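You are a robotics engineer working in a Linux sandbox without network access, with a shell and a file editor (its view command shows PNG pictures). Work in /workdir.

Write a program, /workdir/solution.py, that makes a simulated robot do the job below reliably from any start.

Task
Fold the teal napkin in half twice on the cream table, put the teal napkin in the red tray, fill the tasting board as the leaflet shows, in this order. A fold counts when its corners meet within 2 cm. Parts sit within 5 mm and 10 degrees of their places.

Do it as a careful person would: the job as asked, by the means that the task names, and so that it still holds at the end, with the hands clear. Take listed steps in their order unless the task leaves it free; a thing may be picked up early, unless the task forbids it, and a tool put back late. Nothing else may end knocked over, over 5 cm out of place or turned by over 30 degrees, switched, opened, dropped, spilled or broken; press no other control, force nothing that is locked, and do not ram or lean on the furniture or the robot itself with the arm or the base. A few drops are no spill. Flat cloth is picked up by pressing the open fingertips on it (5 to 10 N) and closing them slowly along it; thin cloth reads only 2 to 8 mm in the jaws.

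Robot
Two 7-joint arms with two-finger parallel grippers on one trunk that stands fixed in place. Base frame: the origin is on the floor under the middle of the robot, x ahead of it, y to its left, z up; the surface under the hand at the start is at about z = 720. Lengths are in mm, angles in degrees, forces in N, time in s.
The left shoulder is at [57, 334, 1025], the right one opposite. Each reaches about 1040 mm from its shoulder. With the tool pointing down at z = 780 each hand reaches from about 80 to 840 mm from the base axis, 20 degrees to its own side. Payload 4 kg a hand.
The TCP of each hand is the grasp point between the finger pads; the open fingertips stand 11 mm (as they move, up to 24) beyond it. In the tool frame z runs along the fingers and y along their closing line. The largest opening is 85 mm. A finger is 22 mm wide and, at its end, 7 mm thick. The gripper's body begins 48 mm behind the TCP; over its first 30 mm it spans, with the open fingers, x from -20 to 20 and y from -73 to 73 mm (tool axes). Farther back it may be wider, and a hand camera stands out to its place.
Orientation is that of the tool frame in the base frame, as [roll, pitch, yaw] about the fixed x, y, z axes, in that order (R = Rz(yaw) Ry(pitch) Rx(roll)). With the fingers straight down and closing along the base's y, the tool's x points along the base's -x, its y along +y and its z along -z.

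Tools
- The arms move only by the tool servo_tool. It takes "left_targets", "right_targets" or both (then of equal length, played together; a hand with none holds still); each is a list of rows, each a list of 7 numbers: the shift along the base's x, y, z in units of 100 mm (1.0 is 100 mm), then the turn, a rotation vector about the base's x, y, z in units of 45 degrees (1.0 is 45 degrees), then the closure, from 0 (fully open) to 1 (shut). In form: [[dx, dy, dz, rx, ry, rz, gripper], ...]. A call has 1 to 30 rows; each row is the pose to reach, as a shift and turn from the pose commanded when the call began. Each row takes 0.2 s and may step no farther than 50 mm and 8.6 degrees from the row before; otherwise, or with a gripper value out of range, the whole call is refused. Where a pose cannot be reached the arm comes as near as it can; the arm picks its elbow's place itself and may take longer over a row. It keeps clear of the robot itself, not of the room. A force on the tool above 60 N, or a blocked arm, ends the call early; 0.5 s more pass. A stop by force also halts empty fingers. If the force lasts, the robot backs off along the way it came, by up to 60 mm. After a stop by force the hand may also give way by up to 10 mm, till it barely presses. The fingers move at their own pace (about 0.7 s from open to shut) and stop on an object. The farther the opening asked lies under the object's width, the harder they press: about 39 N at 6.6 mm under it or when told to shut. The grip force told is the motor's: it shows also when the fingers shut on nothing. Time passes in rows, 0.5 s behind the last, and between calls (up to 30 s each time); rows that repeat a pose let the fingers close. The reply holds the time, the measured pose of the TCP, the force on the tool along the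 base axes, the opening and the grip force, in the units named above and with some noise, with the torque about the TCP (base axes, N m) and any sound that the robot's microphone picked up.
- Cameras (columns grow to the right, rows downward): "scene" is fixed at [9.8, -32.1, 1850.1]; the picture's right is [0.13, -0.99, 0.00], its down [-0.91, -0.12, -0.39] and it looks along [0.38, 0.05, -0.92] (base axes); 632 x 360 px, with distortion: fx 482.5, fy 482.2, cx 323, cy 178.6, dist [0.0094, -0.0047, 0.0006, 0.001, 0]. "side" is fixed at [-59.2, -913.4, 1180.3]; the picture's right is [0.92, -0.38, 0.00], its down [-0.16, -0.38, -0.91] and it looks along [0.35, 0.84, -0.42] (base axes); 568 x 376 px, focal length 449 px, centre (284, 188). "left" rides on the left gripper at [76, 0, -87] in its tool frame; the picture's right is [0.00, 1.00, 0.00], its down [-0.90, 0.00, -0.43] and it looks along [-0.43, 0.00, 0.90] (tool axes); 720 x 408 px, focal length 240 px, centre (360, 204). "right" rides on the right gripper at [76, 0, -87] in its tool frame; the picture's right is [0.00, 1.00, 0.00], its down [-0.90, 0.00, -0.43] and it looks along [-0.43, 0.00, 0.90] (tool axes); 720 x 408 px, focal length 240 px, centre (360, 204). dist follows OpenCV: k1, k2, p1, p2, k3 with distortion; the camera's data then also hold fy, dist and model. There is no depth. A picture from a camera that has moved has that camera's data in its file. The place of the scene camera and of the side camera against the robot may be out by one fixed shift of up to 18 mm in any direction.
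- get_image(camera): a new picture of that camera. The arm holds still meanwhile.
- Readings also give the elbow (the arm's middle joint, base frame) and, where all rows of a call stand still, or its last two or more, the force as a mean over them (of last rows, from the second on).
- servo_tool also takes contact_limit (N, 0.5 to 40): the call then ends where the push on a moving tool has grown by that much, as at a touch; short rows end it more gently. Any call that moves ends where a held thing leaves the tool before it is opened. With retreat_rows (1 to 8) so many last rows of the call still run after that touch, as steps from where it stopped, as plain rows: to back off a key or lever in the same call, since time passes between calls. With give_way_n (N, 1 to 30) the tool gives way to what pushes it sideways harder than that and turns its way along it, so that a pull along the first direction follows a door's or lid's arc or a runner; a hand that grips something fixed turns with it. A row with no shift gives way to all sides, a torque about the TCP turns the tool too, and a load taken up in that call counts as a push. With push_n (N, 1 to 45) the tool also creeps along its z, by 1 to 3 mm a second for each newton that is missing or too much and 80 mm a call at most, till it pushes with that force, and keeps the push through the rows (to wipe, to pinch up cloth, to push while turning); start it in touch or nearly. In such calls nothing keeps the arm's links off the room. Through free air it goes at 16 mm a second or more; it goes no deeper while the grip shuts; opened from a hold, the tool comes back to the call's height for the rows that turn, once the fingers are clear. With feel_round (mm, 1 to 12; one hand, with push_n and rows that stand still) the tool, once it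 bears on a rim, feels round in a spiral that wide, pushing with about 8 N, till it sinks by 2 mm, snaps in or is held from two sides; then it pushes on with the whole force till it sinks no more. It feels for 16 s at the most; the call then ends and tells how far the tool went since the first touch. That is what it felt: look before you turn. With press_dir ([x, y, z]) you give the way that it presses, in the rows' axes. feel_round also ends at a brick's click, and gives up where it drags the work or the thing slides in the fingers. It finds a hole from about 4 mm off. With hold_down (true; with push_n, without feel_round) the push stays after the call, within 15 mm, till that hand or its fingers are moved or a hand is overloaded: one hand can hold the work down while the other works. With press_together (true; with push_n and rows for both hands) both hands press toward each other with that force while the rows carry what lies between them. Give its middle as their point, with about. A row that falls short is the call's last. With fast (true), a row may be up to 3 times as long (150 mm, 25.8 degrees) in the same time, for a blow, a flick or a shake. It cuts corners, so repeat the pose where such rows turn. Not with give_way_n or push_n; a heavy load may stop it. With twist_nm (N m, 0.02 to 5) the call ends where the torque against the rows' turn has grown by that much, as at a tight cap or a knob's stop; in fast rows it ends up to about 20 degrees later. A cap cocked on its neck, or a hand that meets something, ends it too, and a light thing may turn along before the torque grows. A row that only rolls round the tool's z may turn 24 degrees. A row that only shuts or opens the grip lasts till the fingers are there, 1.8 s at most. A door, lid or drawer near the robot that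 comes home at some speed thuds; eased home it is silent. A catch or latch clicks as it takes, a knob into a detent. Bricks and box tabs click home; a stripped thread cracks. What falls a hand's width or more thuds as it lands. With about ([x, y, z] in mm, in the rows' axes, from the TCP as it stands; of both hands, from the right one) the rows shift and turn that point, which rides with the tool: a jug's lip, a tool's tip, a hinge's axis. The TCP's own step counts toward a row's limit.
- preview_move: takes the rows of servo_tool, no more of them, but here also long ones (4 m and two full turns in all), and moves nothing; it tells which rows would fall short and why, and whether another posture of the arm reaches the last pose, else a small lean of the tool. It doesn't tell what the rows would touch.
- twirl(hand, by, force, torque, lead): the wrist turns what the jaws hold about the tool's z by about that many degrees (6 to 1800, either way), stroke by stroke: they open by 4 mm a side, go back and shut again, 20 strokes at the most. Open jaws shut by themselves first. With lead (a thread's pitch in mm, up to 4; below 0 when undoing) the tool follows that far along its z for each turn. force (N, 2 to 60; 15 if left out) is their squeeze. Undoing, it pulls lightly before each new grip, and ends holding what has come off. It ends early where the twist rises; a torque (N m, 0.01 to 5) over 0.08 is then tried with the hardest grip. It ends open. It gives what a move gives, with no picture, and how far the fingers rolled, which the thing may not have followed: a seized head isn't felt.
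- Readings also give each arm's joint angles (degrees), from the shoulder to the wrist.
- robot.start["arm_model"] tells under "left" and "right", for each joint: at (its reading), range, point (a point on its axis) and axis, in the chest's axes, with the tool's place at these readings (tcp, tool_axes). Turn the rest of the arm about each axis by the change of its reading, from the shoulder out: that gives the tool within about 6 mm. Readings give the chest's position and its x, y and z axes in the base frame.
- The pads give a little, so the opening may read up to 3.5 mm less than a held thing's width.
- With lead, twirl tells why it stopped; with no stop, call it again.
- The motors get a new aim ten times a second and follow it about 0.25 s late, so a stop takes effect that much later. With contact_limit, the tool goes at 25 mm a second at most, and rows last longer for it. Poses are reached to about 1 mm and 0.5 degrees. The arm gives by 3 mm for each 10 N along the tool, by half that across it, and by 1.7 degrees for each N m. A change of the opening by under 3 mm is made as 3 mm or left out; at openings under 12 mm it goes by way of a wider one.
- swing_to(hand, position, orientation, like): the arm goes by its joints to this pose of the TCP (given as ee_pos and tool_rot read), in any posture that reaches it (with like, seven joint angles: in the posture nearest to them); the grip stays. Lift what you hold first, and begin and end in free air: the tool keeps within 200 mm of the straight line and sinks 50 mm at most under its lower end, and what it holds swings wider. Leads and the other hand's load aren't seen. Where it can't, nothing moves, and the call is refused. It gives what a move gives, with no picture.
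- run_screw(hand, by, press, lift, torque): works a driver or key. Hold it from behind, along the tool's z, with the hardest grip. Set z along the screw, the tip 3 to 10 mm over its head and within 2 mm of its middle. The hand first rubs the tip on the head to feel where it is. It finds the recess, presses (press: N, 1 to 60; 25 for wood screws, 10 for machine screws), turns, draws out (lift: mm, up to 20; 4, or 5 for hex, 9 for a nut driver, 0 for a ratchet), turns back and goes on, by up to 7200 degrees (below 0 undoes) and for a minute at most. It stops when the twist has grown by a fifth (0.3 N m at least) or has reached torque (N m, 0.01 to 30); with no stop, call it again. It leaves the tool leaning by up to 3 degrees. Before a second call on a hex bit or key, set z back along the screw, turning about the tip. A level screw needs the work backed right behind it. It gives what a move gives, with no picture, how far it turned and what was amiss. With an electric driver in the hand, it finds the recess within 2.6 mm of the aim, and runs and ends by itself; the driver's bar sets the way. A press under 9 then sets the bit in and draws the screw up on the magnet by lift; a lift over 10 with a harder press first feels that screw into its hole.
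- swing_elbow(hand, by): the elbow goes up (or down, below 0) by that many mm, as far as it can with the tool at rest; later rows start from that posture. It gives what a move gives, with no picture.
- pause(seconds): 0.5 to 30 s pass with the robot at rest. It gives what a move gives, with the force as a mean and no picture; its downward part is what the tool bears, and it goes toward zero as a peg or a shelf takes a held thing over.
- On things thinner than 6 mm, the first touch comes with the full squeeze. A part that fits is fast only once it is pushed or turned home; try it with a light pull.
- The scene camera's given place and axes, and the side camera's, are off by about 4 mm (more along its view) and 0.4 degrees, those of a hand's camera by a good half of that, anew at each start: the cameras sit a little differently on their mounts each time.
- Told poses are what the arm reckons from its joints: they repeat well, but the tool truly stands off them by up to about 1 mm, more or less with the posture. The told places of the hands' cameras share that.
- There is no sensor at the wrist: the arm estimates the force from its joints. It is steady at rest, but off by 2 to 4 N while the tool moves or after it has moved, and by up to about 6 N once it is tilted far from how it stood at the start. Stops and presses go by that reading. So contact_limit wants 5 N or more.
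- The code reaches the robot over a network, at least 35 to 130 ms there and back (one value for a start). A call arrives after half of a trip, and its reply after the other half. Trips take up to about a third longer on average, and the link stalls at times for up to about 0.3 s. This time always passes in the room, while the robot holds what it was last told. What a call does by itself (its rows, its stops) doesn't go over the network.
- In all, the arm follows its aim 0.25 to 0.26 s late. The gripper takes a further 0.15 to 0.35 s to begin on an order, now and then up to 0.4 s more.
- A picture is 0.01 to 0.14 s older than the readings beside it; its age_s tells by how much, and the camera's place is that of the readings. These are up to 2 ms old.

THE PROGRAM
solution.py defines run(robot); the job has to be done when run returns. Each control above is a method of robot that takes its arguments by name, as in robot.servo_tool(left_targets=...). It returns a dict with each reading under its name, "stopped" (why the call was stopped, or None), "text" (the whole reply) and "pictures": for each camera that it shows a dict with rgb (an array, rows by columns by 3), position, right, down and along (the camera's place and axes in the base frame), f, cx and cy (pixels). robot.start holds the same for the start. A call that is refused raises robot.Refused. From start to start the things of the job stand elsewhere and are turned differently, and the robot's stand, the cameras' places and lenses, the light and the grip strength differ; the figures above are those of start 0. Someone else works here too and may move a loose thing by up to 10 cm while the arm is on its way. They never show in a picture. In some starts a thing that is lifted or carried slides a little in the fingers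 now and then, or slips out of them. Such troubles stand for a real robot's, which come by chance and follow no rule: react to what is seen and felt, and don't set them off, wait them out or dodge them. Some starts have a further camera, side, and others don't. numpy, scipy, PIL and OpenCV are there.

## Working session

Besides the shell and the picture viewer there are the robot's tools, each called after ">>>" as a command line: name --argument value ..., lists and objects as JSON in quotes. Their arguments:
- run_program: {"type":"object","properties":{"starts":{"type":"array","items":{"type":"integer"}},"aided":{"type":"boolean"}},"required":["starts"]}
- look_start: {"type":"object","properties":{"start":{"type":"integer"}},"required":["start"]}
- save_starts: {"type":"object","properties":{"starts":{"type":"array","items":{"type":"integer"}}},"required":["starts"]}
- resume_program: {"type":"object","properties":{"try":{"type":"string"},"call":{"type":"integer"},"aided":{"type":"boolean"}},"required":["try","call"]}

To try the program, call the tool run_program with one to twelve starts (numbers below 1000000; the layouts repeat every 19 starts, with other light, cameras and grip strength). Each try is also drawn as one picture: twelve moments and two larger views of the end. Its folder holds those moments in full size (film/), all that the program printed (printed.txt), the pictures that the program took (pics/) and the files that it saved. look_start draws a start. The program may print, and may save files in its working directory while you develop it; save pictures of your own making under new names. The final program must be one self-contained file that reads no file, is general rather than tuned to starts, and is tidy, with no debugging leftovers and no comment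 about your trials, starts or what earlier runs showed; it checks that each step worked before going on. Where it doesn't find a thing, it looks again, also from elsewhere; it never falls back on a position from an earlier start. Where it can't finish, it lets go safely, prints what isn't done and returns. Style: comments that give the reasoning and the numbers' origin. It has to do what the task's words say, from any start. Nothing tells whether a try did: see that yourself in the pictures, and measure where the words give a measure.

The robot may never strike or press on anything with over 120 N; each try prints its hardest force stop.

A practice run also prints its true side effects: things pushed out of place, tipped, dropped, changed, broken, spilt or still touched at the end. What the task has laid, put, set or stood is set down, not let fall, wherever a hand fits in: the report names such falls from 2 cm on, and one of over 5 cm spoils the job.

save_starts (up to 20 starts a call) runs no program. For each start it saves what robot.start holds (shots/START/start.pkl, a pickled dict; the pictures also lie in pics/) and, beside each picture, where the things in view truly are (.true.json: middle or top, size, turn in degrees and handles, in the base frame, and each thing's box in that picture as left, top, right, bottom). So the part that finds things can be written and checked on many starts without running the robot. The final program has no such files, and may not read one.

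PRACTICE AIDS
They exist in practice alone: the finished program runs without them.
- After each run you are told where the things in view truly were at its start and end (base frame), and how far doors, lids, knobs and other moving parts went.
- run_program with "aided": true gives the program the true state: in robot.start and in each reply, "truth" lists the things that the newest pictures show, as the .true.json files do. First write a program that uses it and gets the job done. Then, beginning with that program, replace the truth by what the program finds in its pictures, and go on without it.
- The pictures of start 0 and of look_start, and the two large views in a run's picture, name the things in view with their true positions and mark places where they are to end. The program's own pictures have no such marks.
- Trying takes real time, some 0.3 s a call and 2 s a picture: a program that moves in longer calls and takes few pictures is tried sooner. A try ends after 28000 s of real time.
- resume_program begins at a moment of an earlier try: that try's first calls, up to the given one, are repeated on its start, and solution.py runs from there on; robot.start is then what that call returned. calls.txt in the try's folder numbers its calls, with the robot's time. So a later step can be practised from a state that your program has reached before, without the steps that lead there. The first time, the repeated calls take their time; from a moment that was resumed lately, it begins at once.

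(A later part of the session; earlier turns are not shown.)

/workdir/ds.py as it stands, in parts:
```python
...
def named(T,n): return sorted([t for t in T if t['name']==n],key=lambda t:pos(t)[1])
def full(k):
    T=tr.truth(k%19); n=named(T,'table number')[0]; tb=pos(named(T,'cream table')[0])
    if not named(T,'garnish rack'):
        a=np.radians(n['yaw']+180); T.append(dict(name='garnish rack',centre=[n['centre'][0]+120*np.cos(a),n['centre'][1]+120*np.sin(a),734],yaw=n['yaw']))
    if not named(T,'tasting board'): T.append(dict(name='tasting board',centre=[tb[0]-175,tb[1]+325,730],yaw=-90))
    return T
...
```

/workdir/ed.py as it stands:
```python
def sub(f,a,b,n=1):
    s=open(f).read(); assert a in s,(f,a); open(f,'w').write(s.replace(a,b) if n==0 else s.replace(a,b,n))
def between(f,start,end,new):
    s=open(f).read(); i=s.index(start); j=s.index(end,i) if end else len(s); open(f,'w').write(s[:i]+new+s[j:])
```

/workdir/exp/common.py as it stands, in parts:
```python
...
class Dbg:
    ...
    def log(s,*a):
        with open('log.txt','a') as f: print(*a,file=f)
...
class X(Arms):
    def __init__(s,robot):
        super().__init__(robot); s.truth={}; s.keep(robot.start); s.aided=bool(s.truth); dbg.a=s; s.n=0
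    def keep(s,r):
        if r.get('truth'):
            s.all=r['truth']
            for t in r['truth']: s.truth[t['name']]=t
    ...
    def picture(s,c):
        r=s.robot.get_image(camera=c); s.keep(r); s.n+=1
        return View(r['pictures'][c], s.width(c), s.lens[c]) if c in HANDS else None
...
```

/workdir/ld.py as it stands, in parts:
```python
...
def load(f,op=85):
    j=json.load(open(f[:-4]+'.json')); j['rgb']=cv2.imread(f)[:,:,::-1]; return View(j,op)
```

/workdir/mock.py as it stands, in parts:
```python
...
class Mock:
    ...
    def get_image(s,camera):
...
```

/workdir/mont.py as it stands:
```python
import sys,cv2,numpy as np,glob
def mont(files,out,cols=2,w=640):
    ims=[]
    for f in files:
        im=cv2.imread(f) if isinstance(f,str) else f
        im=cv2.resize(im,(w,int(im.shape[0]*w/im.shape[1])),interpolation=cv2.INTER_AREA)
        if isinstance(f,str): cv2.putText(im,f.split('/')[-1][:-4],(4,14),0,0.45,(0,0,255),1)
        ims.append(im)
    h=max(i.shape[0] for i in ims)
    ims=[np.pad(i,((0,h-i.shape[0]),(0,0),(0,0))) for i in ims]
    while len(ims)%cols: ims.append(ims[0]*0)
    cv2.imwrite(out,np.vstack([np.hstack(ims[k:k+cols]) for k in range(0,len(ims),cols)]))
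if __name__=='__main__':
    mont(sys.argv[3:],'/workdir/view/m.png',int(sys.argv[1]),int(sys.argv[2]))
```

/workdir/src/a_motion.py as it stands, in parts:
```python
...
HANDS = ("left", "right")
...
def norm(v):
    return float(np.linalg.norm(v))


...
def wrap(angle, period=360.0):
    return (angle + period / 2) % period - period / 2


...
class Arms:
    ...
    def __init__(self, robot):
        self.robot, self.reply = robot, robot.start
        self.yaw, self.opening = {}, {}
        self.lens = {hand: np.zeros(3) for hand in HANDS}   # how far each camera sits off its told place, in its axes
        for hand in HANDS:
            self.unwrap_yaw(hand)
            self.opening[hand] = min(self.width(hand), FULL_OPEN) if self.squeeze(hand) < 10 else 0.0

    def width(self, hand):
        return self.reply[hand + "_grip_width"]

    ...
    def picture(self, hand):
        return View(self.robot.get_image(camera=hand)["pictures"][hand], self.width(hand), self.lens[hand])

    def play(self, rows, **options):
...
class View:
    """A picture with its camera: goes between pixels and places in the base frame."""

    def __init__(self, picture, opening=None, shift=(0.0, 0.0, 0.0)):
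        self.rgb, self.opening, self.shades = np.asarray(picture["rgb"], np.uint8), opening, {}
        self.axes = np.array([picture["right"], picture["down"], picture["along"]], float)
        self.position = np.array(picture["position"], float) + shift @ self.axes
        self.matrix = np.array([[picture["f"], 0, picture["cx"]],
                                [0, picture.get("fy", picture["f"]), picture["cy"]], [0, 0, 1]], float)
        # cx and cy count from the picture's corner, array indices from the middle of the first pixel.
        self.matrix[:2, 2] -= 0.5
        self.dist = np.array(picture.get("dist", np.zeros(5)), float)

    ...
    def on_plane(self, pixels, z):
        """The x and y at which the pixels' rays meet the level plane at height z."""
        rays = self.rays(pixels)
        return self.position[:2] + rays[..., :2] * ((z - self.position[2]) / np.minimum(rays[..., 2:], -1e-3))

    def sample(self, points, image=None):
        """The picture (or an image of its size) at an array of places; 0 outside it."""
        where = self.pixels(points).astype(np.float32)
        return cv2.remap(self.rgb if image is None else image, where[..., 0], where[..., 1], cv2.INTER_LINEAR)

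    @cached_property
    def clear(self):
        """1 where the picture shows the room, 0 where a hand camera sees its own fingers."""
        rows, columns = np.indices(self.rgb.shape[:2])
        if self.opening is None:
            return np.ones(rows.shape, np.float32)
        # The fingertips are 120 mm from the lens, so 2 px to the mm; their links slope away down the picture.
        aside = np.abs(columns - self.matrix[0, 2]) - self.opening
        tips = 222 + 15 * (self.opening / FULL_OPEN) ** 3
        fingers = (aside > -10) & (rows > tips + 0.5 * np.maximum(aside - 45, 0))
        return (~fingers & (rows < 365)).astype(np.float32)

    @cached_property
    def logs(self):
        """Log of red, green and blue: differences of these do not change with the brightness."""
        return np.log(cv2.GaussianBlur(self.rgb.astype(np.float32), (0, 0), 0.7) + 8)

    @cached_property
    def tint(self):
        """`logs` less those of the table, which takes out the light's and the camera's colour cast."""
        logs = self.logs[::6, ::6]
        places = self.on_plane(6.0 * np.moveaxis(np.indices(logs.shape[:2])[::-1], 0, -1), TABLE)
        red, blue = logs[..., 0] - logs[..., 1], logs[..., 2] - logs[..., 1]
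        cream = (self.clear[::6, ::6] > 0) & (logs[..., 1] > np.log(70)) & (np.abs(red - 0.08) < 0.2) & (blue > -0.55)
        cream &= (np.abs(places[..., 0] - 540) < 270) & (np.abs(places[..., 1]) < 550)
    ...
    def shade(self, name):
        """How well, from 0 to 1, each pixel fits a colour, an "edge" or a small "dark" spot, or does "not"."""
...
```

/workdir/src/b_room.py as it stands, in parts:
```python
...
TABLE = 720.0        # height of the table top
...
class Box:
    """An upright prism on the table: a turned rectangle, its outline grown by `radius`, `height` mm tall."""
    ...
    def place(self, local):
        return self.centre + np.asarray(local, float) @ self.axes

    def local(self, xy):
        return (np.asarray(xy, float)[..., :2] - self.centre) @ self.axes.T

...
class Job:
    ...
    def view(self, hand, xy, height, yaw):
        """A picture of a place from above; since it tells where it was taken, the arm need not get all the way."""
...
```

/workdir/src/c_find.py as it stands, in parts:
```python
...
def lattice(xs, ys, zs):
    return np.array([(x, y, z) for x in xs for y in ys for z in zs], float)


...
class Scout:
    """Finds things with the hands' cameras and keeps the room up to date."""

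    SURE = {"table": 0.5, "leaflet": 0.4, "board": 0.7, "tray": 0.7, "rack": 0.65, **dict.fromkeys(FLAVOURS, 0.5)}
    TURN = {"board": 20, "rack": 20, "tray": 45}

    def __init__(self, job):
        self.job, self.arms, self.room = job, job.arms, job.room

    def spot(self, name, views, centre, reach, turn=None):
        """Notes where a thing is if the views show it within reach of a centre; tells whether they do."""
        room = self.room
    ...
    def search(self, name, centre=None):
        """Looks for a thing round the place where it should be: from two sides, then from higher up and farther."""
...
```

```bash
cd /workdir; cat exp/common.py exp/e13.py exp/e14.py; cat ld.py ed.py m1.py m2.py
```

```text
import time,os,glob
class Limit(Exception): pass
class Dbg:
    a=None; cap=1e9
    def log(s,*a):
        with open('log.txt','a') as f: print(*a,file=f)
    V={}
    def var(s,k,d): return s.V.get(k,d)
    cap2=1e9
    def limit(s,cap=None):
        if s.a.reply['clock']>(cap or s.cap): raise Limit()
    def ws(s): return ' '.join(f"{h[0]} {s.a.width(h)}/{s.a.squeeze(h):.0f}" for h in HANDS)
    def own(s):
        n=s.a.truth.get('teal napkin'); return n and np.array(n['own_corners'])
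    def truth(s,tag,cam=None):
        if not s.a.aided: 
            s.log(s.a.reply['clock'],tag); return
        if cam: s.a.picture(cam)
        o=s.own(); d=lambda i,j:round(norm(o[i]-o[j])); n=s.a.truth['teal napkin']
        s.log(s.a.reply['clock'],'#%d'%s.a.n,tag,o.astype(int).tolist(),'d',d(0,1),d(1,2),d(2,3),d(3,0),'x',d(0,2),d(1,3),'top',n['top_z'],'open',n['lies_open'])
    def cloth(s,tag,o,held=None):
        s.truth(tag)
        if o.area: s.log('    area %.2f'%(o.area/SIDE**2),o.whole,o.rectangle().size.round(1),[(c.p.round().tolist(),round(c.angle),np.round(c.lengths).tolist(),round(c.blunt))+(() if held is None else (round(norm(at(c.p,TABLE)-held)),)) for c in o.corners if c.angle<125])
    NAMES={'table':'cream table','board':'tasting board','rack':'garnish rack','leaflet':'tasting leaflet','tray':'red tray','number':'table number','spoon':'gelato spoon','wafer':'wafer roll'}
    def near(s,name,xy):
        name=s.NAMES.get(name,name if 'taster' in name else name+' taster')
        c=[t for t in getattr(s.a,'all',[]) if t['name']==name]
        return min(c,key=lambda t:norm(np.array(t.get('centre',t.get('top'))[:2])-xy[:2]),default=None)
    def found(s,name,box,rating):
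        t=s.near(name,box.centre)
        s.log('  found',name,'%.2f'%rating,box.centre.round(),*(('err',(box.centre-t.get('centre',t.get('top'))[:2]).round(1),'' if name in FLAVOURS else round(wrap(box.yaw-t['yaw'],90),1)) if t else ()))
    def aim(s,name,xy):
        s.cur=name; t=s.near(name,xy); s.log(s.a.reply['clock'],'#%d'%s.a.n,'AIM',name,(xy[:2]-t['centre'][:2]).round(1) if t else '')
    def part(s,tag,parts=None,mouth=None):
        a=s.a; out=[]; r=a.reply; snd=[l for l in r['text'].split('\n') if 'click' in l or 'thud' in l]
        if a.aided and tag in('LOST',): a.picture('scene')
        if parts: s.foot=parts.foot_place(); out=['foot',s.foot.round(1)]+(['to mouth',(s.foot-mouth).round(1)] if mouth is not None else [])
        t=s.near(s.cur,s.foot) if hasattr(s,'foot') else None
        if t: out+=['true',np.array(t['centre'][:2]+t['foot_top_z'][:1]).astype(int),'tilt',t['tilt'],'yaw',t['yaw']]
        s.log('  ',r['clock'],tag,*out,'w',a.width('left'),a.squeeze('left'),'F',a.force('left').round(),*snd)
dbg=Dbg(); log=dbg.log; np.set_printoptions(suppress=True)
class X(Arms):
    def __init__(s,robot):
        super().__init__(robot); s.truth={}; s.keep(robot.start); s.aided=bool(s.truth); dbg.a=s; s.n=0
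    def keep(s,r):
        if r.get('truth'):
            s.all=r['truth']
            for t in r['truth']: s.truth[t['name']]=t
    def call(s,tool,**k):
        r=super().call(tool,**k); s.keep(r); s.n+=1
        if r['stopped'] and 'contact_limit' not in k: log('STOP',tool,r['stopped'])
        odd=[l[:170]+str([np.round(r[h+'_elbow']).tolist() for h in HANDS]) for l in r['text'].split('\n') if 'short' in l or 'sound' in l or 'heard' in l]
        if odd: log('TEXT',r['clock'],odd)
        return r
    def picture(s,c):
        r=s.robot.get_image(camera=c); s.keep(r); s.n+=1
        return View(r['pictures'][c], s.width(c), s.lens[c]) if c in HANDS else None
    def thing(s,name): return s.truth.get(name)
    def st(s,h,tag=''):
        p=s.pose(h); log(f"{tag} t={s.reply['clock']} {h} p={p.p} yaw={p.yaw:.1f} lean={p.lean.round(1)} F={s.force(h)} w={s.width(h)} q={np.round(s.reply[h+'_joint angles']).tolist()}")
def home(a):
    r=a.call('swing_to',hand='left',position=[340,330,1050],orientation=[180,0,-90],like=[0,20,-10,90,5,70,80]); a.unwrap_yaw('left')
def start_no(): return int(os.getcwd().split('start')[-1])
def _stray(s,st,h):
    if not hasattr(st,'middle'): s.log(s.a.reply['clock'],'STRAY none',h); return
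    out=[]
    t=s.near(st.kind,st.middle) if s.a.aided else None
    if t: out=['err',(st.middle-t['centre']).round(1),'true tilt',t['tilt'],'yaw',t['yaw']]
    s.log(s.a.reply['clock'],'#%d'%s.a.n,'STRAY',st.kind,h,'fit %.2f'%st.misfit,st.middle.round(),'tilt',round(np.degrees(np.arccos(st.axis[2]))),'head',round(bearing(st.axis)),'across',round(bearing(st.across)),*out)
Dbg.stray=_stray
def _tipped(s,name,rim,axis,r):
    t=s.near(name,rim) if s.a.aided else None; s.cur=name+' taster'
    s.log(s.a.reply['clock'],'#%d'%s.a.n,'TIPPED',name,'r %.2f'%r,rim.round(),'tilt',round(np.degrees(np.arccos(axis[2]))),'az',round(bearing(axis)),*(['err',(rim-5*axis-t['centre']).round(1),'true tilt',t['tilt']] if t else []))
Dbg.tipped=_tipped
run0=run; Arms=X
Dbg.now=lambda s:time.strftime('%M:%S')
def run(robot):
    k=start_no(); dbg.cap=400; dbg.cap2=900; dbg.V=dict(napkin=not 1900<=k<3800,board=k>=1900,op=(50.,64.)[k%2]); log('V',dbg.V)
    try: run0(robot)
    except Limit: log('LIMIT')
run0=run; Arms=X
Dbg.now=lambda s:time.strftime("%M:%S")
def run(robot):
    k=start_no(); dbg.cap2=1100; dbg.V=dict(napkin=False,board=True); rng=np.random.default_rng(k)
    todo={'number in hole 1','wafer in '+FLAVOURS[k%3],'spoon in hole %d'%(2+k//3%3)}
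    ins,ff,sv=Parts.insert,Parts.find_foot,Scout.survey
    def survey(s):
        o=sv(s); s.room.things['napkin']=Box(o.centre,0,(0,0),50,120); return o
    def insert(s,kind,name,*a): s.name=name; return ins(s,kind,name,*a)
    def find_foot(s,kind,mouth,turn):
        ff(s,kind,mouth,turn)
        if s.name in todo:
            todo.remove(s.name); now=s.arms.pose('left'); goal=s.with_foot_at(mouth+35*UP,turn); t=rng.uniform(0.2,0.92)
            a,b,_=s.job.route('left',goal); p=a.towards(b,t); s.arms.move({'left':[a,a.towards(b,t/2),p.but(opening=30.)]},step=20,rest=3)
            log('DROP',kind,round(t,2),s.foot_place().round()); raise Setback('drop')
    ov=Parts.over; todo.add(FLAVOURS[(k+1)%3])
    def over(s,name,foot,height):
        turn=ov(s,name,foot,height)
        if name in todo:
            todo.remove(name); now=s.arms.pose('left'); off=(0,0,5) if k%2 else (95,0,-8)
            ps=[now.shifted(np.add(off,at(rng.normal(size=2)*12,0))).but(lean=42*heading(a)) for a in rng.permutation(12)*30]
            p=next((p for p in ps if s.arms.reaches('left',p) and s.arms.reaches('left',p.shifted(50*UP)) and s.room.hand_gap(p,[name])>8 and abs(norm(s.arms.extension('left',p))-520)<150),now)
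            s.arms.move({'left':[now.shifted(50*UP),p.shifted(50*UP),p,p.but(opening=75.),p.but(opening=75.),p.but(opening=75.),p.but(opening=75.),p.but(opening=75.).shifted(40*UP)]},step=25,rest=3)
            log('DROP',name,s.foot_place().round()); raise Setback('drop')
        return turn
    Parts.over=over
    Parts.insert,Parts.find_foot,Scout.survey=insert,find_foot,survey
    Tray.clear_away=lambda *a:None
    try: run0(robot)
    except Limit: log('LIMIT')
import sys; sys.path.insert(0,'/workdir')
import json,numpy as np,cv2
src=open('/workdir/solution.py').read()
class D:
    def __getattr__(s,k): return lambda *a,**k:None
g={'dbg':D()}; exec(src,g); globals().update(g)
def load(f,op=85):
    j=json.load(open(f[:-4]+'.json')); j['rgb']=cv2.imread(f)[:,:,::-1]; return View(j,op)
def sub(f,a,b,n=1):
    s=open(f).read(); assert a in s,(f,a); open(f,'w').write(s.replace(a,b) if n==0 else s.replace(a,b,n))
def between(f,start,end,new):
    s=open(f).read(); i=s.index(start); j=s.index(end,i) if end else len(s); open(f,'w').write(s[:i]+new+s[j:])
import sys,os; sys.path.insert(0,'/workdir'); os.makedirs('/tmp/mk_start0',exist_ok=True); os.chdir('/tmp/mk_start0')
import numpy as np, solution as S, mock, ds
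O=dict(ni=S.Napkin.__init__,ji=S.Job.__init__,sl=S.Napkin.slide,ff=S.Parts.find_foot,lo=S.Parts.lower,gr=S.Parts.grasp,it=S.Napkin.iron)
for K in map(int,sys.argv[1:]):
    k=K%19; S.start_no=lambda:K; T=ds.full(k)
    print('start',K); open('log.txt','w'); S.dbg.a=None; m=mock.Mock(k); st={}; m.start['truth']=T
    def ini(s,job,t,c): O['ni'](s,job,t,c); st['n']=s
    def ji(s,a,r): O['ji'](s,a,r); st['room']=m.room=r
    S.Napkin.__init__=ini; S.Job.__init__=ji
    def match(views,room,name,centre,reach,yaw=0,turn=0):
        if name in st['room'].things: return st['room'].things[name],1
        t=ds.named(T,S.dbg.NAMES.get(name,name+' taster')); size,h,r=S.SHAPES[name]
        if not t: return S.Box(st['room'].table.place((194,400)),0,size,h,r),1
        return S.Box(ds.pos(t[0]),S.wrap(t[0]['yaw'],90),size,h,r),1
    S.match=match; S.View.hole=lambda s,mouth,r,w=6:mouth; S.dbg.contrast=0; S.View.peg_end=lambda s,foot,r:foot; S.dbg.band=0; S.rate=lambda *a:np.ones(1); S.LAYER=0.5
    def grasp(s,pose,foot,w,*r,**k): m.part=w; O["gr"](s,pose,foot,w,*r,**k)
    def lower(s,mouth,turn,depth,f=7): return O['lo'](s,mouth,turn,min(depth,12),f)
    S.Parts.grasp=grasp; S.Parts.lower=lower
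    heap=ds.pos(ds.named(T,'teal napkin')[0])[:2]+np.array([[0,110],[60,20],[50,-70],[-60,-80],[-70,30]])
    def render(fs):
        n=st.get('n')
        if n is None or n.spot is None: return heap
        sp=n.spot
        if 'first_fold' in fs or 'turn_lengthwise' in fs: st['tr']=st['room'].things['tray'].centre.round()
        if 'fan_out' in fs: st['p']=n.tips('right')[:2]+np.array([[0,0],[70,210],[80,320],[0,400],[-85,315],[-70,190]] if K>=3800 else [[0,0],[-80,200],[-80,260],[(90,-70)[K%2],405],[70,150]] if K%2==0 else [[0,0],[-70,150],[-70,405],[80,260],[80,200]])
        elif 'tent' in fs and 'look_left' in fs:
            h=n.tips('right')[:2]; st['p']=h+np.array([[0,0],[-234,200],[-40,430],[0,390]])@sp.axes; st['flat']=1
        elif 'take_corner' in fs: pass
        elif 'square_up' in fs or 'first_fold' in fs: st['p']=sp.corners()
        elif 'spread' in fs: st['p']=sp.corners()+[[6,6],[0,0],[-6,-6],[0,0]] if st.get('flat') else st.get('p',heap)
        elif ('second_fold' in fs or 'turn_lengthwise' in fs) and 'fold' not in fs:
            st['p']=S.Box(n.centre,sp.yaw,(146,315),0).corners() if not st.get('slid') else S.Box(n.centre,0,(315,146),0).corners()
        elif n.spine is not None and 'into_tray' in fs and 'folded' in fs and st.get('ironed'): st['p']=S.Box(n.centre,S.bearing(n.spine),(150,150),0).corners()
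        elif n.spine is not None: st['p']=S.Box(n.centre,S.bearing(n.spine),(150,150),0).corners()
        return st.get('p',heap)
    def slide(s,*a): O['sl'](s,*a); st['slid']=1
    S.Napkin.slide=slide; m.render=render
    S.run(m)
    t=st['room'].things['tray']; n=st['n']; print('   edge',round(st['room'].near_edge),'tray',t.centre.round(),round(t.yaw),'cleared',st.get('tr'))
    print('  ',[l.strip()[:90] for l in open('log.txt') if l.startswith(('spot','SETB','GIVE'))])
# mock of the stray recovery
src=open('/workdir/m1.py').read()
src=src.replace("    S.run(m)\n","""    rng=np.random.default_rng(K); lay={}
    def stray(s,kind,place,placed):
        o=S.Stray.__new__(S.Stray); o.kind=kind; o.misfit=0
        pa=[f for f in __import__('inspect').stack() if f.function=='retrieve'][0].frame.f_locals
        if pa['_']==0:
            a=rng.uniform(0,360); tilt=rng.choice([90,90,90,75,20]); o.axis=S.at(S.heading(a)*np.sin(np.radians(tilt)),np.cos(np.radians(tilt))); o.middle=S.at(place,724+44*o.axis[2])
        else:
            a=getattr(S.dbg,'ang',0); o.axis=S.at(S.heading(a),0) if s.room.things['rack'].distance(place)>0 else S.UP; o.middle=S.at(place,724+47*o.axis[2])
        o.across=S.at(S.heading(a+90),0); S.log('STRAY',kind,o.middle.round(),o.axis.round(2)); return o
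    S.Scout.stray=stray
    def tt(v,name,place,reach):
        a=rng.uniform(0,360); t=np.radians(rng.choice([82,55,35])); return S.at(place,760),S.at(S.heading(a)*np.sin(t),np.cos(t)),0.8
    S.tipped_taster=tt
    S.run(m)
""").replace("('spot','SETB','GIVE')","('SETB','GIVE','DROP') or 'TIPPED' in l")
exec(src.replace("'TIPPED' in l)","'TIPPED' in l").replace("l.startswith(('SETB','GIVE','DROP')","l.startswith(('SETB','GIVE','DROP'))"))
```

```bash
cd /workdir; ls runs/073_start1968/pics runs/073_start1973/pics | head -60; cat runs/073_start1973/log.txt | head -30; cat runs/073_start1968/log.txt | head; python3 mont.py 3 600 runs/073_start1968/pics/*left.png runs/073_start1973/pics/00[0-9]_left.png runs/073_start1973/pics/01[0-9]_left.png
```

```text
runs/073_start1968/pics:
000_left.json
000_left.png
000_right.json
000_right.png
000_scene.json
000_scene.png
000_side.json
000_side.png
004_left.json
004_left.png
005_right.json
005_right.png
007_left.json
007_left.png
008_right.json
008_right.png
012_left.json
012_left.png
015_left.json
015_left.png
017_left.json
017_left.png
020_left.json
020_left.png
022_left.json
022_left.png
025_left.json
025_left.png
026_scene.json
026_scene.png

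runs/073_start1973/pics:
000_left.json
000_left.png
000_right.json
000_right.png
000_scene.json
000_scene.png
000_side.json
000_side.png
004_left.json
004_left.png
005_right.json
005_right.png
007_left.json
007_left.png
008_right.json
008_right.png
012_left.json
012_left.png
015_left.json
015_left.png
017_left.json
017_left.png
020_left.json
020_left.png
022_left.json
022_left.png
025_left.json
  found table 0.68 [ 600. -107.] err [-5.  -6.6] 0.0
  found leaflet 0.40 [797. 308.]
  found leaflet 0.23 [814. 344.] err [20.6 33.1] 2.0
  found leaflet 0.24 [581. 394.] err [-211.9   82.9] 2.0
  found leaflet 0.24 [501. 465.] err [-291.9  154.4] 2.0
GIVEUP the whole job: the leaflet is not to be seen
29.4 #21 END [[588, 44, 721], [589, -83, 721], [589, -176, 721], [446, -34, 726]] d 127 93 202 162 x 220 151 top 788.0 open 0.25
  found table 0.68 [600. -58.] err [-4.6 -8.1] 0.0
  found leaflet 0.52 [799. 399.]
  found board 0.47 [646. -11.] err [ 215.8 -285.6] -19.5
  found board 0.42 [437. 271.] err [ 7.3 -4.2] 0.8
  found board 0.36 [483. 269.] err [52.7 -6. ] 18.0
  found board 0.60 [788. 347.] err [357.6  72.2] 1.5
GIVEUP the whole job: the board is not to be seen
32.6 #21 END [[496, 5, 721], [572, -64, 721], [594, -140, 736], [468, -116, 721]] d 103 81 129 124 x 176 116 top 783.0 open 0.21
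```

View /workdir/view/m.png

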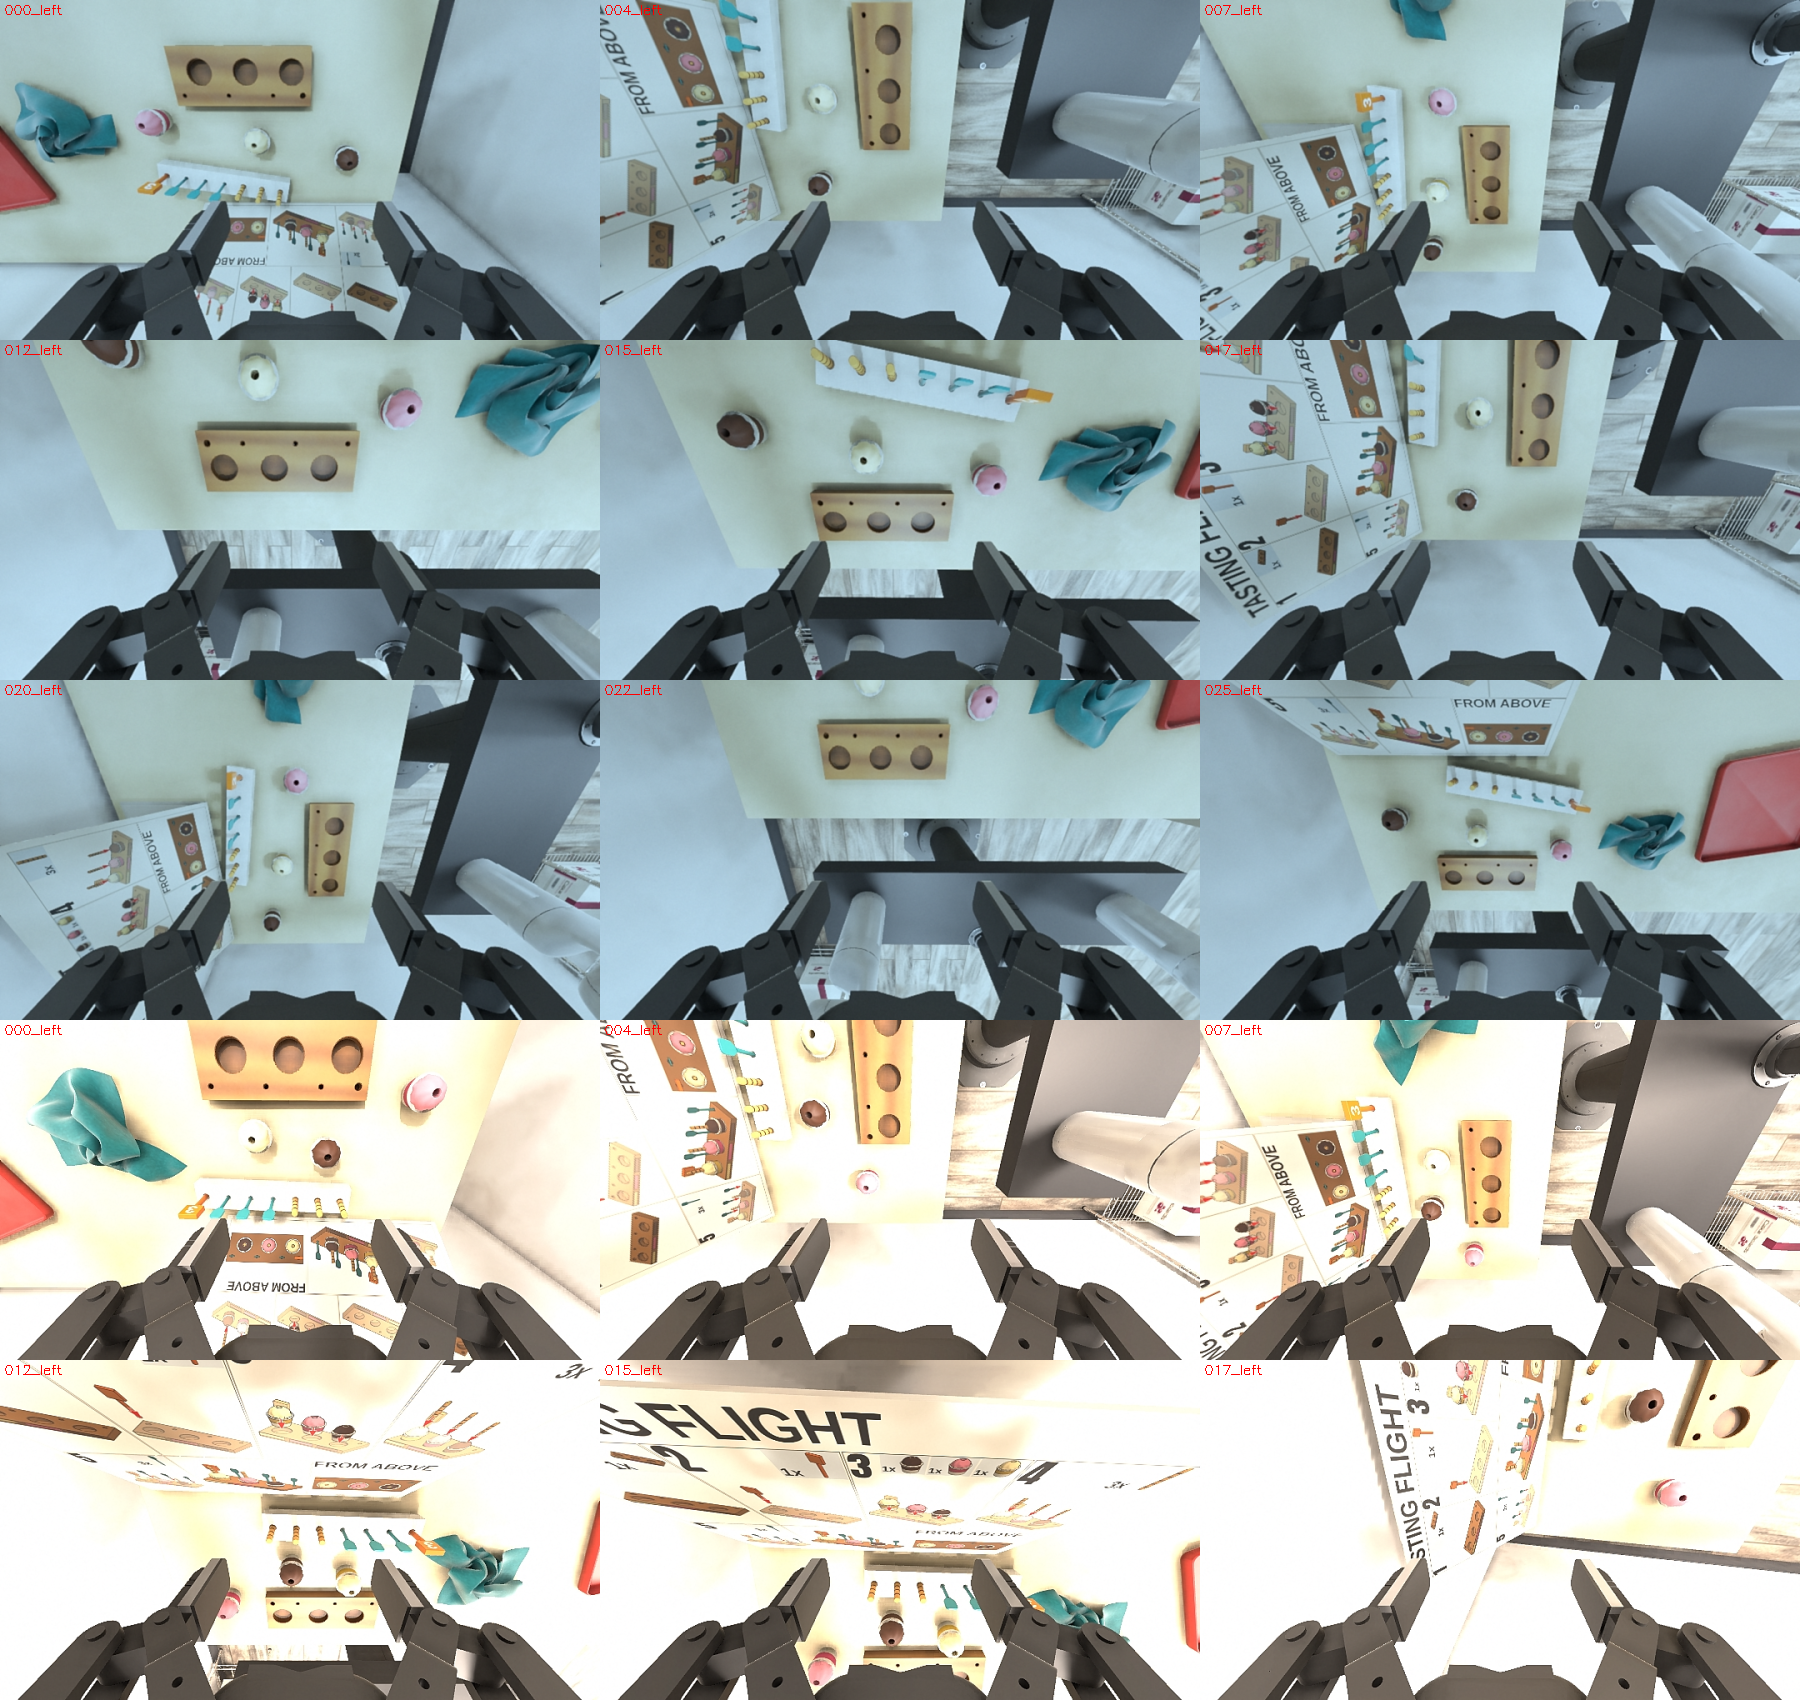

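```bash
cd /workdir; cp -r src src_073; cat > p_tmp.py <<'EOF'
from ed import *
f='src/a_motion.py'
sub(f,'''        self.lens = {hand: np.zeros(3) for hand in HANDS}   # how far each camera sits off its told place, in its axes
''','''        self.lens = {hand: np.zeros(3) for hand in HANDS}   # how far each camera sits off its told place, in its axes
        self.cream = {}                                     # the table's colour in each camera's first picture
''')
sub(f,'''        return View(self.robot.get_image(camera=hand)["pictures"][hand], self.width(hand), self.lens[hand])
''','''        view = View(self.robot.get_image(camera=hand)["pictures"][hand], self.width(hand), self.lens[hand], self.cream.get(hand))
        if hand not in self.cream:
            self.cream[hand] = view.cream
        return view
''')
sub(f,'''    def __init__(self, picture, opening=None, shift=(0.0, 0.0, 0.0)):
        self.rgb, self.opening, self.shades = np.asarray(picture["rgb"], np.uint8), opening, {}
''','''    def __init__(self, picture, opening, shift=(0.0, 0.0, 0.0), known_cream=None):
        self.rgb, self.opening, self.known_cream, self.shades = np.asarray(picture["rgb"], np.uint8), opening, known_cream, {}
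''')
sub(f,'''        if self.opening is None:
            return np.ones(rows.shape, np.float32)
''','')
between(f,'''    @cached_property
    def tint(self):''','''    @cached_property
    def teal''','''    @cached_property
    def cream(self):
        """The `logs` of the table: the median over the pixels on it that come near to the colour expected of it."""
        expected, leeway = (np.float32([5.25, 5.2, 5.07]), 0.3) if self.known_cream is None else (self.known_cream, 0.2)
        logs = self.logs[::6, ::6]
        places = self.on_plane(6.0 * np.moveaxis(np.indices(logs.shape[:2])[::-1], 0, -1), TABLE)
        red, green, blue = np.moveaxis(logs - expected, -1, 0)
        near = (self.clear[::6, ::6] > 0) & (logs[..., 1] > np.log(70)) & (np.abs(red - green) < leeway) & (blue - green > -0.42)
        near &= (np.abs(places[..., 0] - 540) < 270) & (np.abs(places[..., 1]) < 550)
        return np.median(logs[near], axis=0) if near.sum() > 30 else expected

    @cached_property
    def tint(self):
        """`logs` less those of the table, which takes out the light's and the camera's colour cast."""
        return self.logs - self.cream

''')
f='exp/common.py'
sub(f,'''        r=s.robot.get_image(camera=c); s.keep(r); s.n+=1
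        return View(r['pictures'][c], s.width(c), s.lens[c]) if c in HANDS else None
''','''        r=s.robot.get_image(camera=c); s.keep(r); s.n+=1
        if c not in HANDS: return None
        v=View(r['pictures'][c], s.width(c), s.lens[c], s.cream.get(c)); s.cream.setdefault(c,v.cream); return v
''')
sub('ld.py','def load(f,op=85):','def load(f,op=85,cream=None):')
sub('ld.py','return View(j,op)','return View(j,op,known_cream=cream)')
sub('src/c_find.py','"leaflet": 0.4,','"leaflet": 0.33,')
EOF
PYTHONPATH=. python3 p_tmp.py; ./build.sh; cat st2.py | head -50; grep -n "rack" runs/07*/log.txt | grep found | awk '$4<0.7' | head -40
```

```text
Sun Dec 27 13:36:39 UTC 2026
from ld import *
import pk,re,glob,sys
from st1 import draw
def cases(run,starts=None):
    for d in sorted(glob.glob(f'runs/{run}_start*')):
        s=int(d.split('start')[-1])
        if starts and s not in starts: continue
        calls=[l.split() for l in open(d+'/calls.txt')]
        pics=[f for f in sorted(glob.glob(d+'/pics/*.png'),key=lambda f:int(f.split('/')[-1].split('_')[0])) if '/000_' not in f]
        gi=[c for c in calls if c[-1]=='get_image']; off=len(gi)-len(pics)
        for l in open(d+'/log.txt'):
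            m=re.match(r'([\d.]+) #\d+ STRAY (\w+) (\d+) fit \S+ \[(.*?)\].*err \[(.*?)\] true tilt (\d+) yaw (\S+)',l)
            if m:
                i=[i for i,c in enumerate(gi) if float(c[1])<float(m[1])+0.8][-1]-off
                v=lambda t:np.array(t.split(),float)
                yield dict(s=s,t=float(m[1]),kind=m[2],h=int(m[3]),true=v(m[4])-v(m[5]),tilt=int(m[6]),yaw=float(m[7]),files=pics[i-2:i+1])
if __name__=='__main__':
    seen=set(); out=[]
    for c in cases('071'):
        if c['kind']=='spoon' or (c['s'],c['kind']) in seen or c['tilt']==0: continue
        seen.add((c['s'],c['kind'])); v=load(c['files'][0]); p=v.pixels(c['true']).astype(int); p=np.clip(p,50,[670,358])
        a=v.rgb[p[1]-50:p[1]+50,p[0]-50:p[0]+50,::-1]; y=np.clip(v.yellow[p[1]-50:p[1]+50,p[0]-50:p[0]+50]*400,0,255).astype(np.uint8)
        out.append(cv2.resize(np.vstack([a,np.dstack([y]*3)]),None,fx=2,fy=2,interpolation=cv2.INTER_CUBIC))
    out=(out+out)[:18]; cv2.imwrite('view/a.png',np.vstack([np.hstack(out[:9]),np.hstack(out[9:18])]))
runs/071_start1957/log.txt:159:  found rack 0.24 [551. 234.] err [ 1.1 -2.1] -0.6
runs/071_start1958/log.txt:154:  found rack 0.32 [677. 173.] err [-2.1 -1. ] 0.4
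runs/071_start1959/log.txt:194:  found rack 0.31 [698. 326.] err [ 0.8 40.9] 0.0
runs/071_start1959/log.txt:205:  found rack 0.68 [696. 206.] err [ -1.  -79.1] -0.7
runs/071_start1959/log.txt:213:  found rack 0.68 [696. 205.] err [ -0.6 -79.6] -0.5
runs/073_start1965/log.txt:131:  found rack 0.54 [535. 250.] err [1.7 1.9] -0.9
runs/073_start1965/log.txt:137:  found rack 0.38 [534. 249.] err [1.2 1.4] 0.4
runs/073_start1965/log.txt:143:  found rack 0.52 [535. 247.] err [ 1.7 -0.8] -1.6
runs/073_start1965/log.txt:149:  found rack 0.44 [533. 252.] err [0.3 3.7] 0.9
runs/073_start1965/log.txt:153:  found rack 0.56 [534. 249.] err [1.2 1.4] -0.4
runs/073_start1965/log.txt:159:  found rack 0.48 [534. 253.] err [0.8 4.6] 0.9
runs/073_start1965/log.txt:165:  found rack 0.48 [534. 247.] err [ 0.8 -1.2] -0.7
runs/073_start1965/log.txt:171:  found rack 0.47 [534. 252.] err [1.2 3.7] -0.0
runs/073_start1967/log.txt:153:  found rack 0.32 [669. 181.] err [0.3 2. ] 1.0
runs/073_start1967/log.txt:160:  found rack 0.32 [668. 181.] err [-1.  2.] 0.3
runs/073_start1967/log.txt:167:  found rack 0.32 [666. 181.] err [-2.8  2. ] -1.4
runs/073_start1969/log.txt:176:  found rack 0.57 [542. 297.] err [-0.8  1. ] 0.0
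runs/073_start1969/log.txt:208:  found rack 0.56 [542. 301.] err [-0.8  5.4] 0.2
```

```bash
cd /workdir; ls runs/073_start1965 ; ls runs/073_start1965/pics | sed -n 1,200p | tr '\n' ' ' | head -c 1500; echo; sed -n 1,12p runs/073_start1965/calls.txt; sed -n 120,160p runs/073_start1965/log.txt | cut -c1-170; cat pk.py
```

```text
calls.txt
film
film.png
log.txt
pics
printed.txt
solution.py
000_left.json 000_left.png 000_right.json 000_right.png 000_scene.json 000_scene.png 000_side.json 000_side.png 004_left.json 004_left.png 005_right.json 005_right.png 008_left.json 008_left.png 009_right.json 009_right.png 012_right.json 012_right.png 016_right.json 016_right.png 019_left.json 019_left.png 023_left.json 023_left.png 025_left.json 025_left.png 028_left.json 028_left.png 033_right.json 033_right.png 037_left.json 037_left.png 044_left.json 044_left.png 046_scene.json 046_scene.png 051_left.json 051_left.png 053_left.json 053_left.png 056_left.json 056_left.png 058_left.json 058_left.png 060_left.json 060_left.png 063_left.json 063_left.png 065_left.json 065_left.png 067_left.json 067_left.png 076_left.json 076_left.png 078_left.json 078_left.png 085_left.json 085_left.png 087_left.json 087_left.png 095_left.json 095_left.png 102_left.json 102_left.png 104_left.json 104_left.png 112_scene.json 112_scene.png 116_left.json 116_left.png 118_left.json 118_left.png 121_left.json 121_left.png 123_left.json 123_left.png 125_left.json 125_left.png 127_left.json 127_left.png 129_left.json 129_left.png 132_left.json 132_left.png 134_left.json 134_left.png 141_left.json 141_left.png 147_left.json 147_left.png 149_left.json 149_left.png 156_left.json 156_left.png 163_left.json 163_left.png 165_left.json 165_left.png 172_left.json 172_left.png 174_scene.json 174_scene.png 178_left.json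 178_left.png 180_left.json 180_left.png 183_left.json 183_left.png 185_left.json 185_left
1 13.2 s swing_to
2 16.4 s servo_tool
3 16.5 s get_image
4 16.6 s get_image
5 18.3 s servo_tool
6 18.4 s get_image
7 18.5 s get_image
8 27.2 s servo_tool
9 27.3 s get_image
10 32.2 s servo_tool
11 34.0 s servo_tool
12 34.1 s get_image
STEP spoon in hole 2 322.6
  found rack 0.84 [534. 248.] err [ 0.8 -0.3] -0.2
324.7 #215 AIM spoon [ 0.7 -0.3]
   329.5 gripped foot [531.4 167.7 727. ] true [531 168 727] tilt 0 yaw -92.0 w 2.9 23.7 F [-0. -0. -1.]
   333.1 foot [0.3 0.6] w 4.5 foot [459.6 239.3 799.2] true [459 239 800] tilt 0 yaw -91.0 w 2.9 24.3 F [-2. -1.  1.]
  hole [-0.1  0.1  0. ] 0.47
   337.1 above foot [361.  279.2 745.9] to mouth [-0.5 -0.1  5.9] true [360 279 746] tilt 0 yaw -90.0 w 2.9 23.4 F [-2.  1. -0.]
   339.7 lowered foot [361.6 278.9 725.4] to mouth [  0.1  -0.4 -14.6] true [361 279 726] tilt 0 yaw -90.0 w 2.9 23.5 F [-2.  0.  1.]
   342.9 released true [362 277 726] tilt 3 yaw -90.0 w 24.0 0.1 F [-1. -1.  1.]
  stands 1.01
STEP spoon in hole 3 342.9
  found rack 0.54 [535. 250.] err [1.7 1.9] -0.9
SETBACK the rack was not where it had been
   345.2 LOST true [362 277 726] tilt 3 yaw -90.0 w 28.1 0.1 F [-2. -1. -2.]
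  found rack 0.95 [533. 248.] err [0.3 0.1] 0.2
  found board 0.81 [333. 225.] err [1.5 0.4] 0.4
  found board 2.00 [331. 225.] err [0.1 0.1] 0.4
  found rack 0.38 [534. 249.] err [1.2 1.4] 0.4
SETBACK the rack was not where it had been
   364.3 LOST true [362 277 726] tilt 3 yaw -90.0 w 28.1 0.0 F [-2. -1. -0.]
  found rack 0.95 [534. 248.] err [0.8 0.1] 0.2
  found board 0.81 [335. 226.] err [3.7 1. ] -1.1
  found board 2.00 [333. 226.] err [1.8 1.5] -1.1
  found rack 0.52 [535. 247.] err [ 1.7 -0.8] -1.6
SETBACK the rack was not where it had been
   383.8 LOST true [362 277 726] tilt 3 yaw -90.0 w 28.8 0.0 F [-1. -2. -0.]
  found rack 0.95 [534. 249.] err [0.8 1. ] 0.4
  found board 0.80 [334. 226.] err [2.7 0.6] -0.3
  found board 2.00 [332. 225.] err [1.2 0.4] -0.3
  found rack 0.44 [533. 252.] err [0.3 3.7] 0.9
SETBACK the rack was not where it had been
GIVEUP spoon in hole 3: the rack was not where it had been
STEP spoon in hole 4 402.9
  found rack 0.56 [534. 249.] err [1.2 1.4] -0.4
SETBACK the rack was not where it had been
   404.2 LOST true [362 277 726] tilt 3 yaw -90.0 w 28.1 0.1 F [-1.  1. -1.]
  found rack 0.95 [534. 249.] err [0.8 0.6] 0.2
  found board 0.80 [334. 226.] err [3.4 0.8] -0.9
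  found board 2.00 [333. 226.] err [1.7 0.5] -0.9
  found rack 0.48 [534. 253.] err [0.8 4.6] 0.9
SETBACK the rack was not where it had been
"""pictures of logged tags: pk.py RUN TAG[,TAG] [-n LAST] starts... -> prints files"""
import sys,re,glob
def files(run,s,tags):
    d=f'runs/{run}_start{s}'; calls=[l.split() for l in open(d+'/calls.txt')]
    pics=[f for f in sorted(glob.glob(d+'/pics/*.png'),key=lambda f:int(f.split('/')[-1].split('_')[0])) if '/000_' not in f]
    gi=[c for c in calls if c[-1]=='get_image']; off=len(gi)-len(pics); out=[]
    for l in open(d+'/log.txt'):
        m=re.match(r'\s*([\d.]+) (?:#\d+ )?(\w+)',l)
        if m and m[2] in tags:
            cand=[i for i,c in enumerate(gi) if float(c[1])<float(m[1])+0.8]
            out.append(pics[cand[-1]-off])
    return out
if __name__=='__main__':
    a=sys.argv[3:]; n=None
    if '-n' in a: i=a.index('-n'); n=int(a[i+1]); del a[i:i+2]
    for s in a:
        f=files(sys.argv[1],s,sys.argv[2].split(','))
        print(*(f[-n:] if n else f))
```

```bash
cd /workdir; cat > rk.py <<'EOF'
from ld import *
import glob,re,ds,sys,pickle
def cases():
    for d in sorted(glob.glob('runs/07[0-3]_start*')+glob.glob('runs/06[0-9]_start19*')):
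        try: L=open(d+'/log.txt').read()
        except: continue
        m=re.search(r'lens left \[(.*?)\]',L)
        if not m: continue
        lens=np.array(m[1].split(),float); k=int(d.split('start')[-1])%19
        t=ds.named(ds.full(k),'garnish rack')[0]; box=Box(ds.pos(t),wrap(t['yaw'],90),(50,275),95)
        errs=[np.array(a.split(),float)-np.array(b.split(),float) for a,b in re.findall(r'found rack \S+ \[(.*?)\] err \[(.*?)\]',L)]
        if not errs or max(norm(e-box.centre) for e in errs)>1.5: continue
        fs=sorted(glob.glob(d+'/pics/*_left.json'),key=lambda f:int(f.split('/')[-1].split('_')[0]))
        for f in fs[1:]:
            j=json.load(open(f)); p=np.array(j['position']); loc=box.local(p); h=p[2]-720
            if abs(j['right'][0])>0.9 and abs(loc[0])<45 and abs(loc[1])<240 and (abs(h-230)<6 or abs(h-288)<9):
                yield dict(f=f[:-5]+'.png',first=fs[1][:-5]+'.png',lens=lens,c=box.centre,yaw=box.yaw,op=85 if h<250 else 28,y=round(loc[1]))
if __name__=='__main__':
    C=list(cases()); pickle.dump(C,open('/tmp/rk.pkl','wb')); print(len(C))
    from collections import Counter; print(Counter((c['op'],round(c['y']/20)*20) for c in C))
EOF
python3 rk.py
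```

```text
93
Counter({(28, -120): 27, (28, -200): 14, (28, -160): 13, (28, -80): 11, (85, -40): 9, (85, -80): 7, (85, -120): 5, (85, -160): 4, (85, 80): 3})
```

```bash
cd /workdir; python3 - <<'EOF'
from ld import *
import pickle,glob,re,ds
C=pickle.load(open('/tmp/rk.pkl','rb'))
d='runs/073_start1965'
t=ds.named(ds.full(1965%19),'garnish rack')[0]; box=Box(ds.pos(t),wrap(t['yaw'],90),(50,275),95); print(t)
for f in sorted(glob.glob(d+'/pics/*_left.json'),key=lambda f:int(f.split('/')[-1].split('_')[0])):
    j=json.load(open(f)); p=np.array(j['position']); loc=box.local(p)
    if abs(j['right'][0])>0.8 and abs(loc[0])<70: print(f[-13:],loc.round(),round(p[2]-720),np.round(j['right'],2))
EOF
```

```text
{'name': 'garnish rack', 'centre': [533.0, 248.0, 734.0], 'size': [275.0, 50.0, 29.0], 'yaw': -92.0, 'tilt': 0, 'foot_top_z': [720.0, 749.0], 'box': [124, 210, 265, 283]}
037_left.json [   6. -191.] 288 [-1.    0.02  0.  ]
076_left.json [-69. -24.] 250 [-1.   -0.02  0.  ]
165_left.json [ -1. -34.] 269 [-1.    0.03 -0.  ]
212_left.json [1. 5.] 270 [-1.    0.03 -0.  ]
229_left.json [ 1. 46.] 270 [-1.    0.03  0.  ]
246_left.json [   3. -154.] 287 [-1.    0.03  0.  ]
264_left.json [   0. -116.] 287 [-1.    0.04 -0.  ]
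279_left.json [   2. -116.] 287 [-1.    0.03  0.  ]
294_left.json [   2. -115.] 288 [-1.    0.03 -0.  ]
308_left.json [   3. -113.] 288 [-1.    0.02 -0.  ]
310_left.json [   2. -115.] 288 [-1.    0.03 -0.  ]
325_left.json [   2. -115.] 288 [-1.    0.03 -0.  ]
339_left.json [   3. -115.] 288 [-1.    0.02  0.  ]
353_left.json [   3. -115.] 288 [-1.    0.03  0.  ]
```

```bash
cd /workdir; sed -i "s/abs(h-288)<9/abs(h-288)<9 or abs(h-270)<4/; s#glob.glob('runs/07\[0-3\]_start\*')+glob.glob('runs/06\[0-9\]_start19\*')#glob.glob('runs/0[4-7]*_start*')#" rk.py; python3 rk.py; cat > rk2.py <<'EOF'
from ld import *
import pickle,sys
C=pickle.load(open('/tmp/rk.pkl','rb'))
def view(c):
    cream=load(c['first']).cream
    j=json.load(open(c['f'][:-4]+'.json')); j['rgb']=cv2.imread(c['f'])[:,:,::-1]; return View(j,c['op'],c['lens'],cream)
if __name__=='__main__':
    rng=np.random.default_rng(1); out=[]
    for i in rng.permutation(len(C))[:12]:
        c=C[i]; v=view(c); b=Box(c['c'],c['yaw'],(50,275),29)
        P=lattice(np.arange(-60,60,0.5),np.arange(-180,180,0.5),[0])[:,:2]; pts=np.column_stack([b.place(P),np.full(len(P),749.)]).reshape(240,720,3)
        a=v.sample(pts)[:,:,::-1]; w=(v.sample(pts,v.shade('white'))*255).astype(np.uint8)
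        out.append(np.hstack([a,np.dstack([w]*3)]))
    cv2.imwrite('view/a.png',cv2.resize(np.vstack([np.hstack(out[i:i+2]) for i in range(0,12,2)]),None,fx=0.66,fy=0.66,interpolation=cv2.INTER_AREA))
EOF
python3 rk2.py
```

```text
279
Counter({(28, -120): 47, (28, -200): 40, (28, -40): 35, (28, 0): 34, (28, -160): 33, (28, -80): 31, (28, 40): 28, (85, -80): 10, (85, -40): 9, (85, -120): 5, (85, -160): 4, (85, 80): 3})
```

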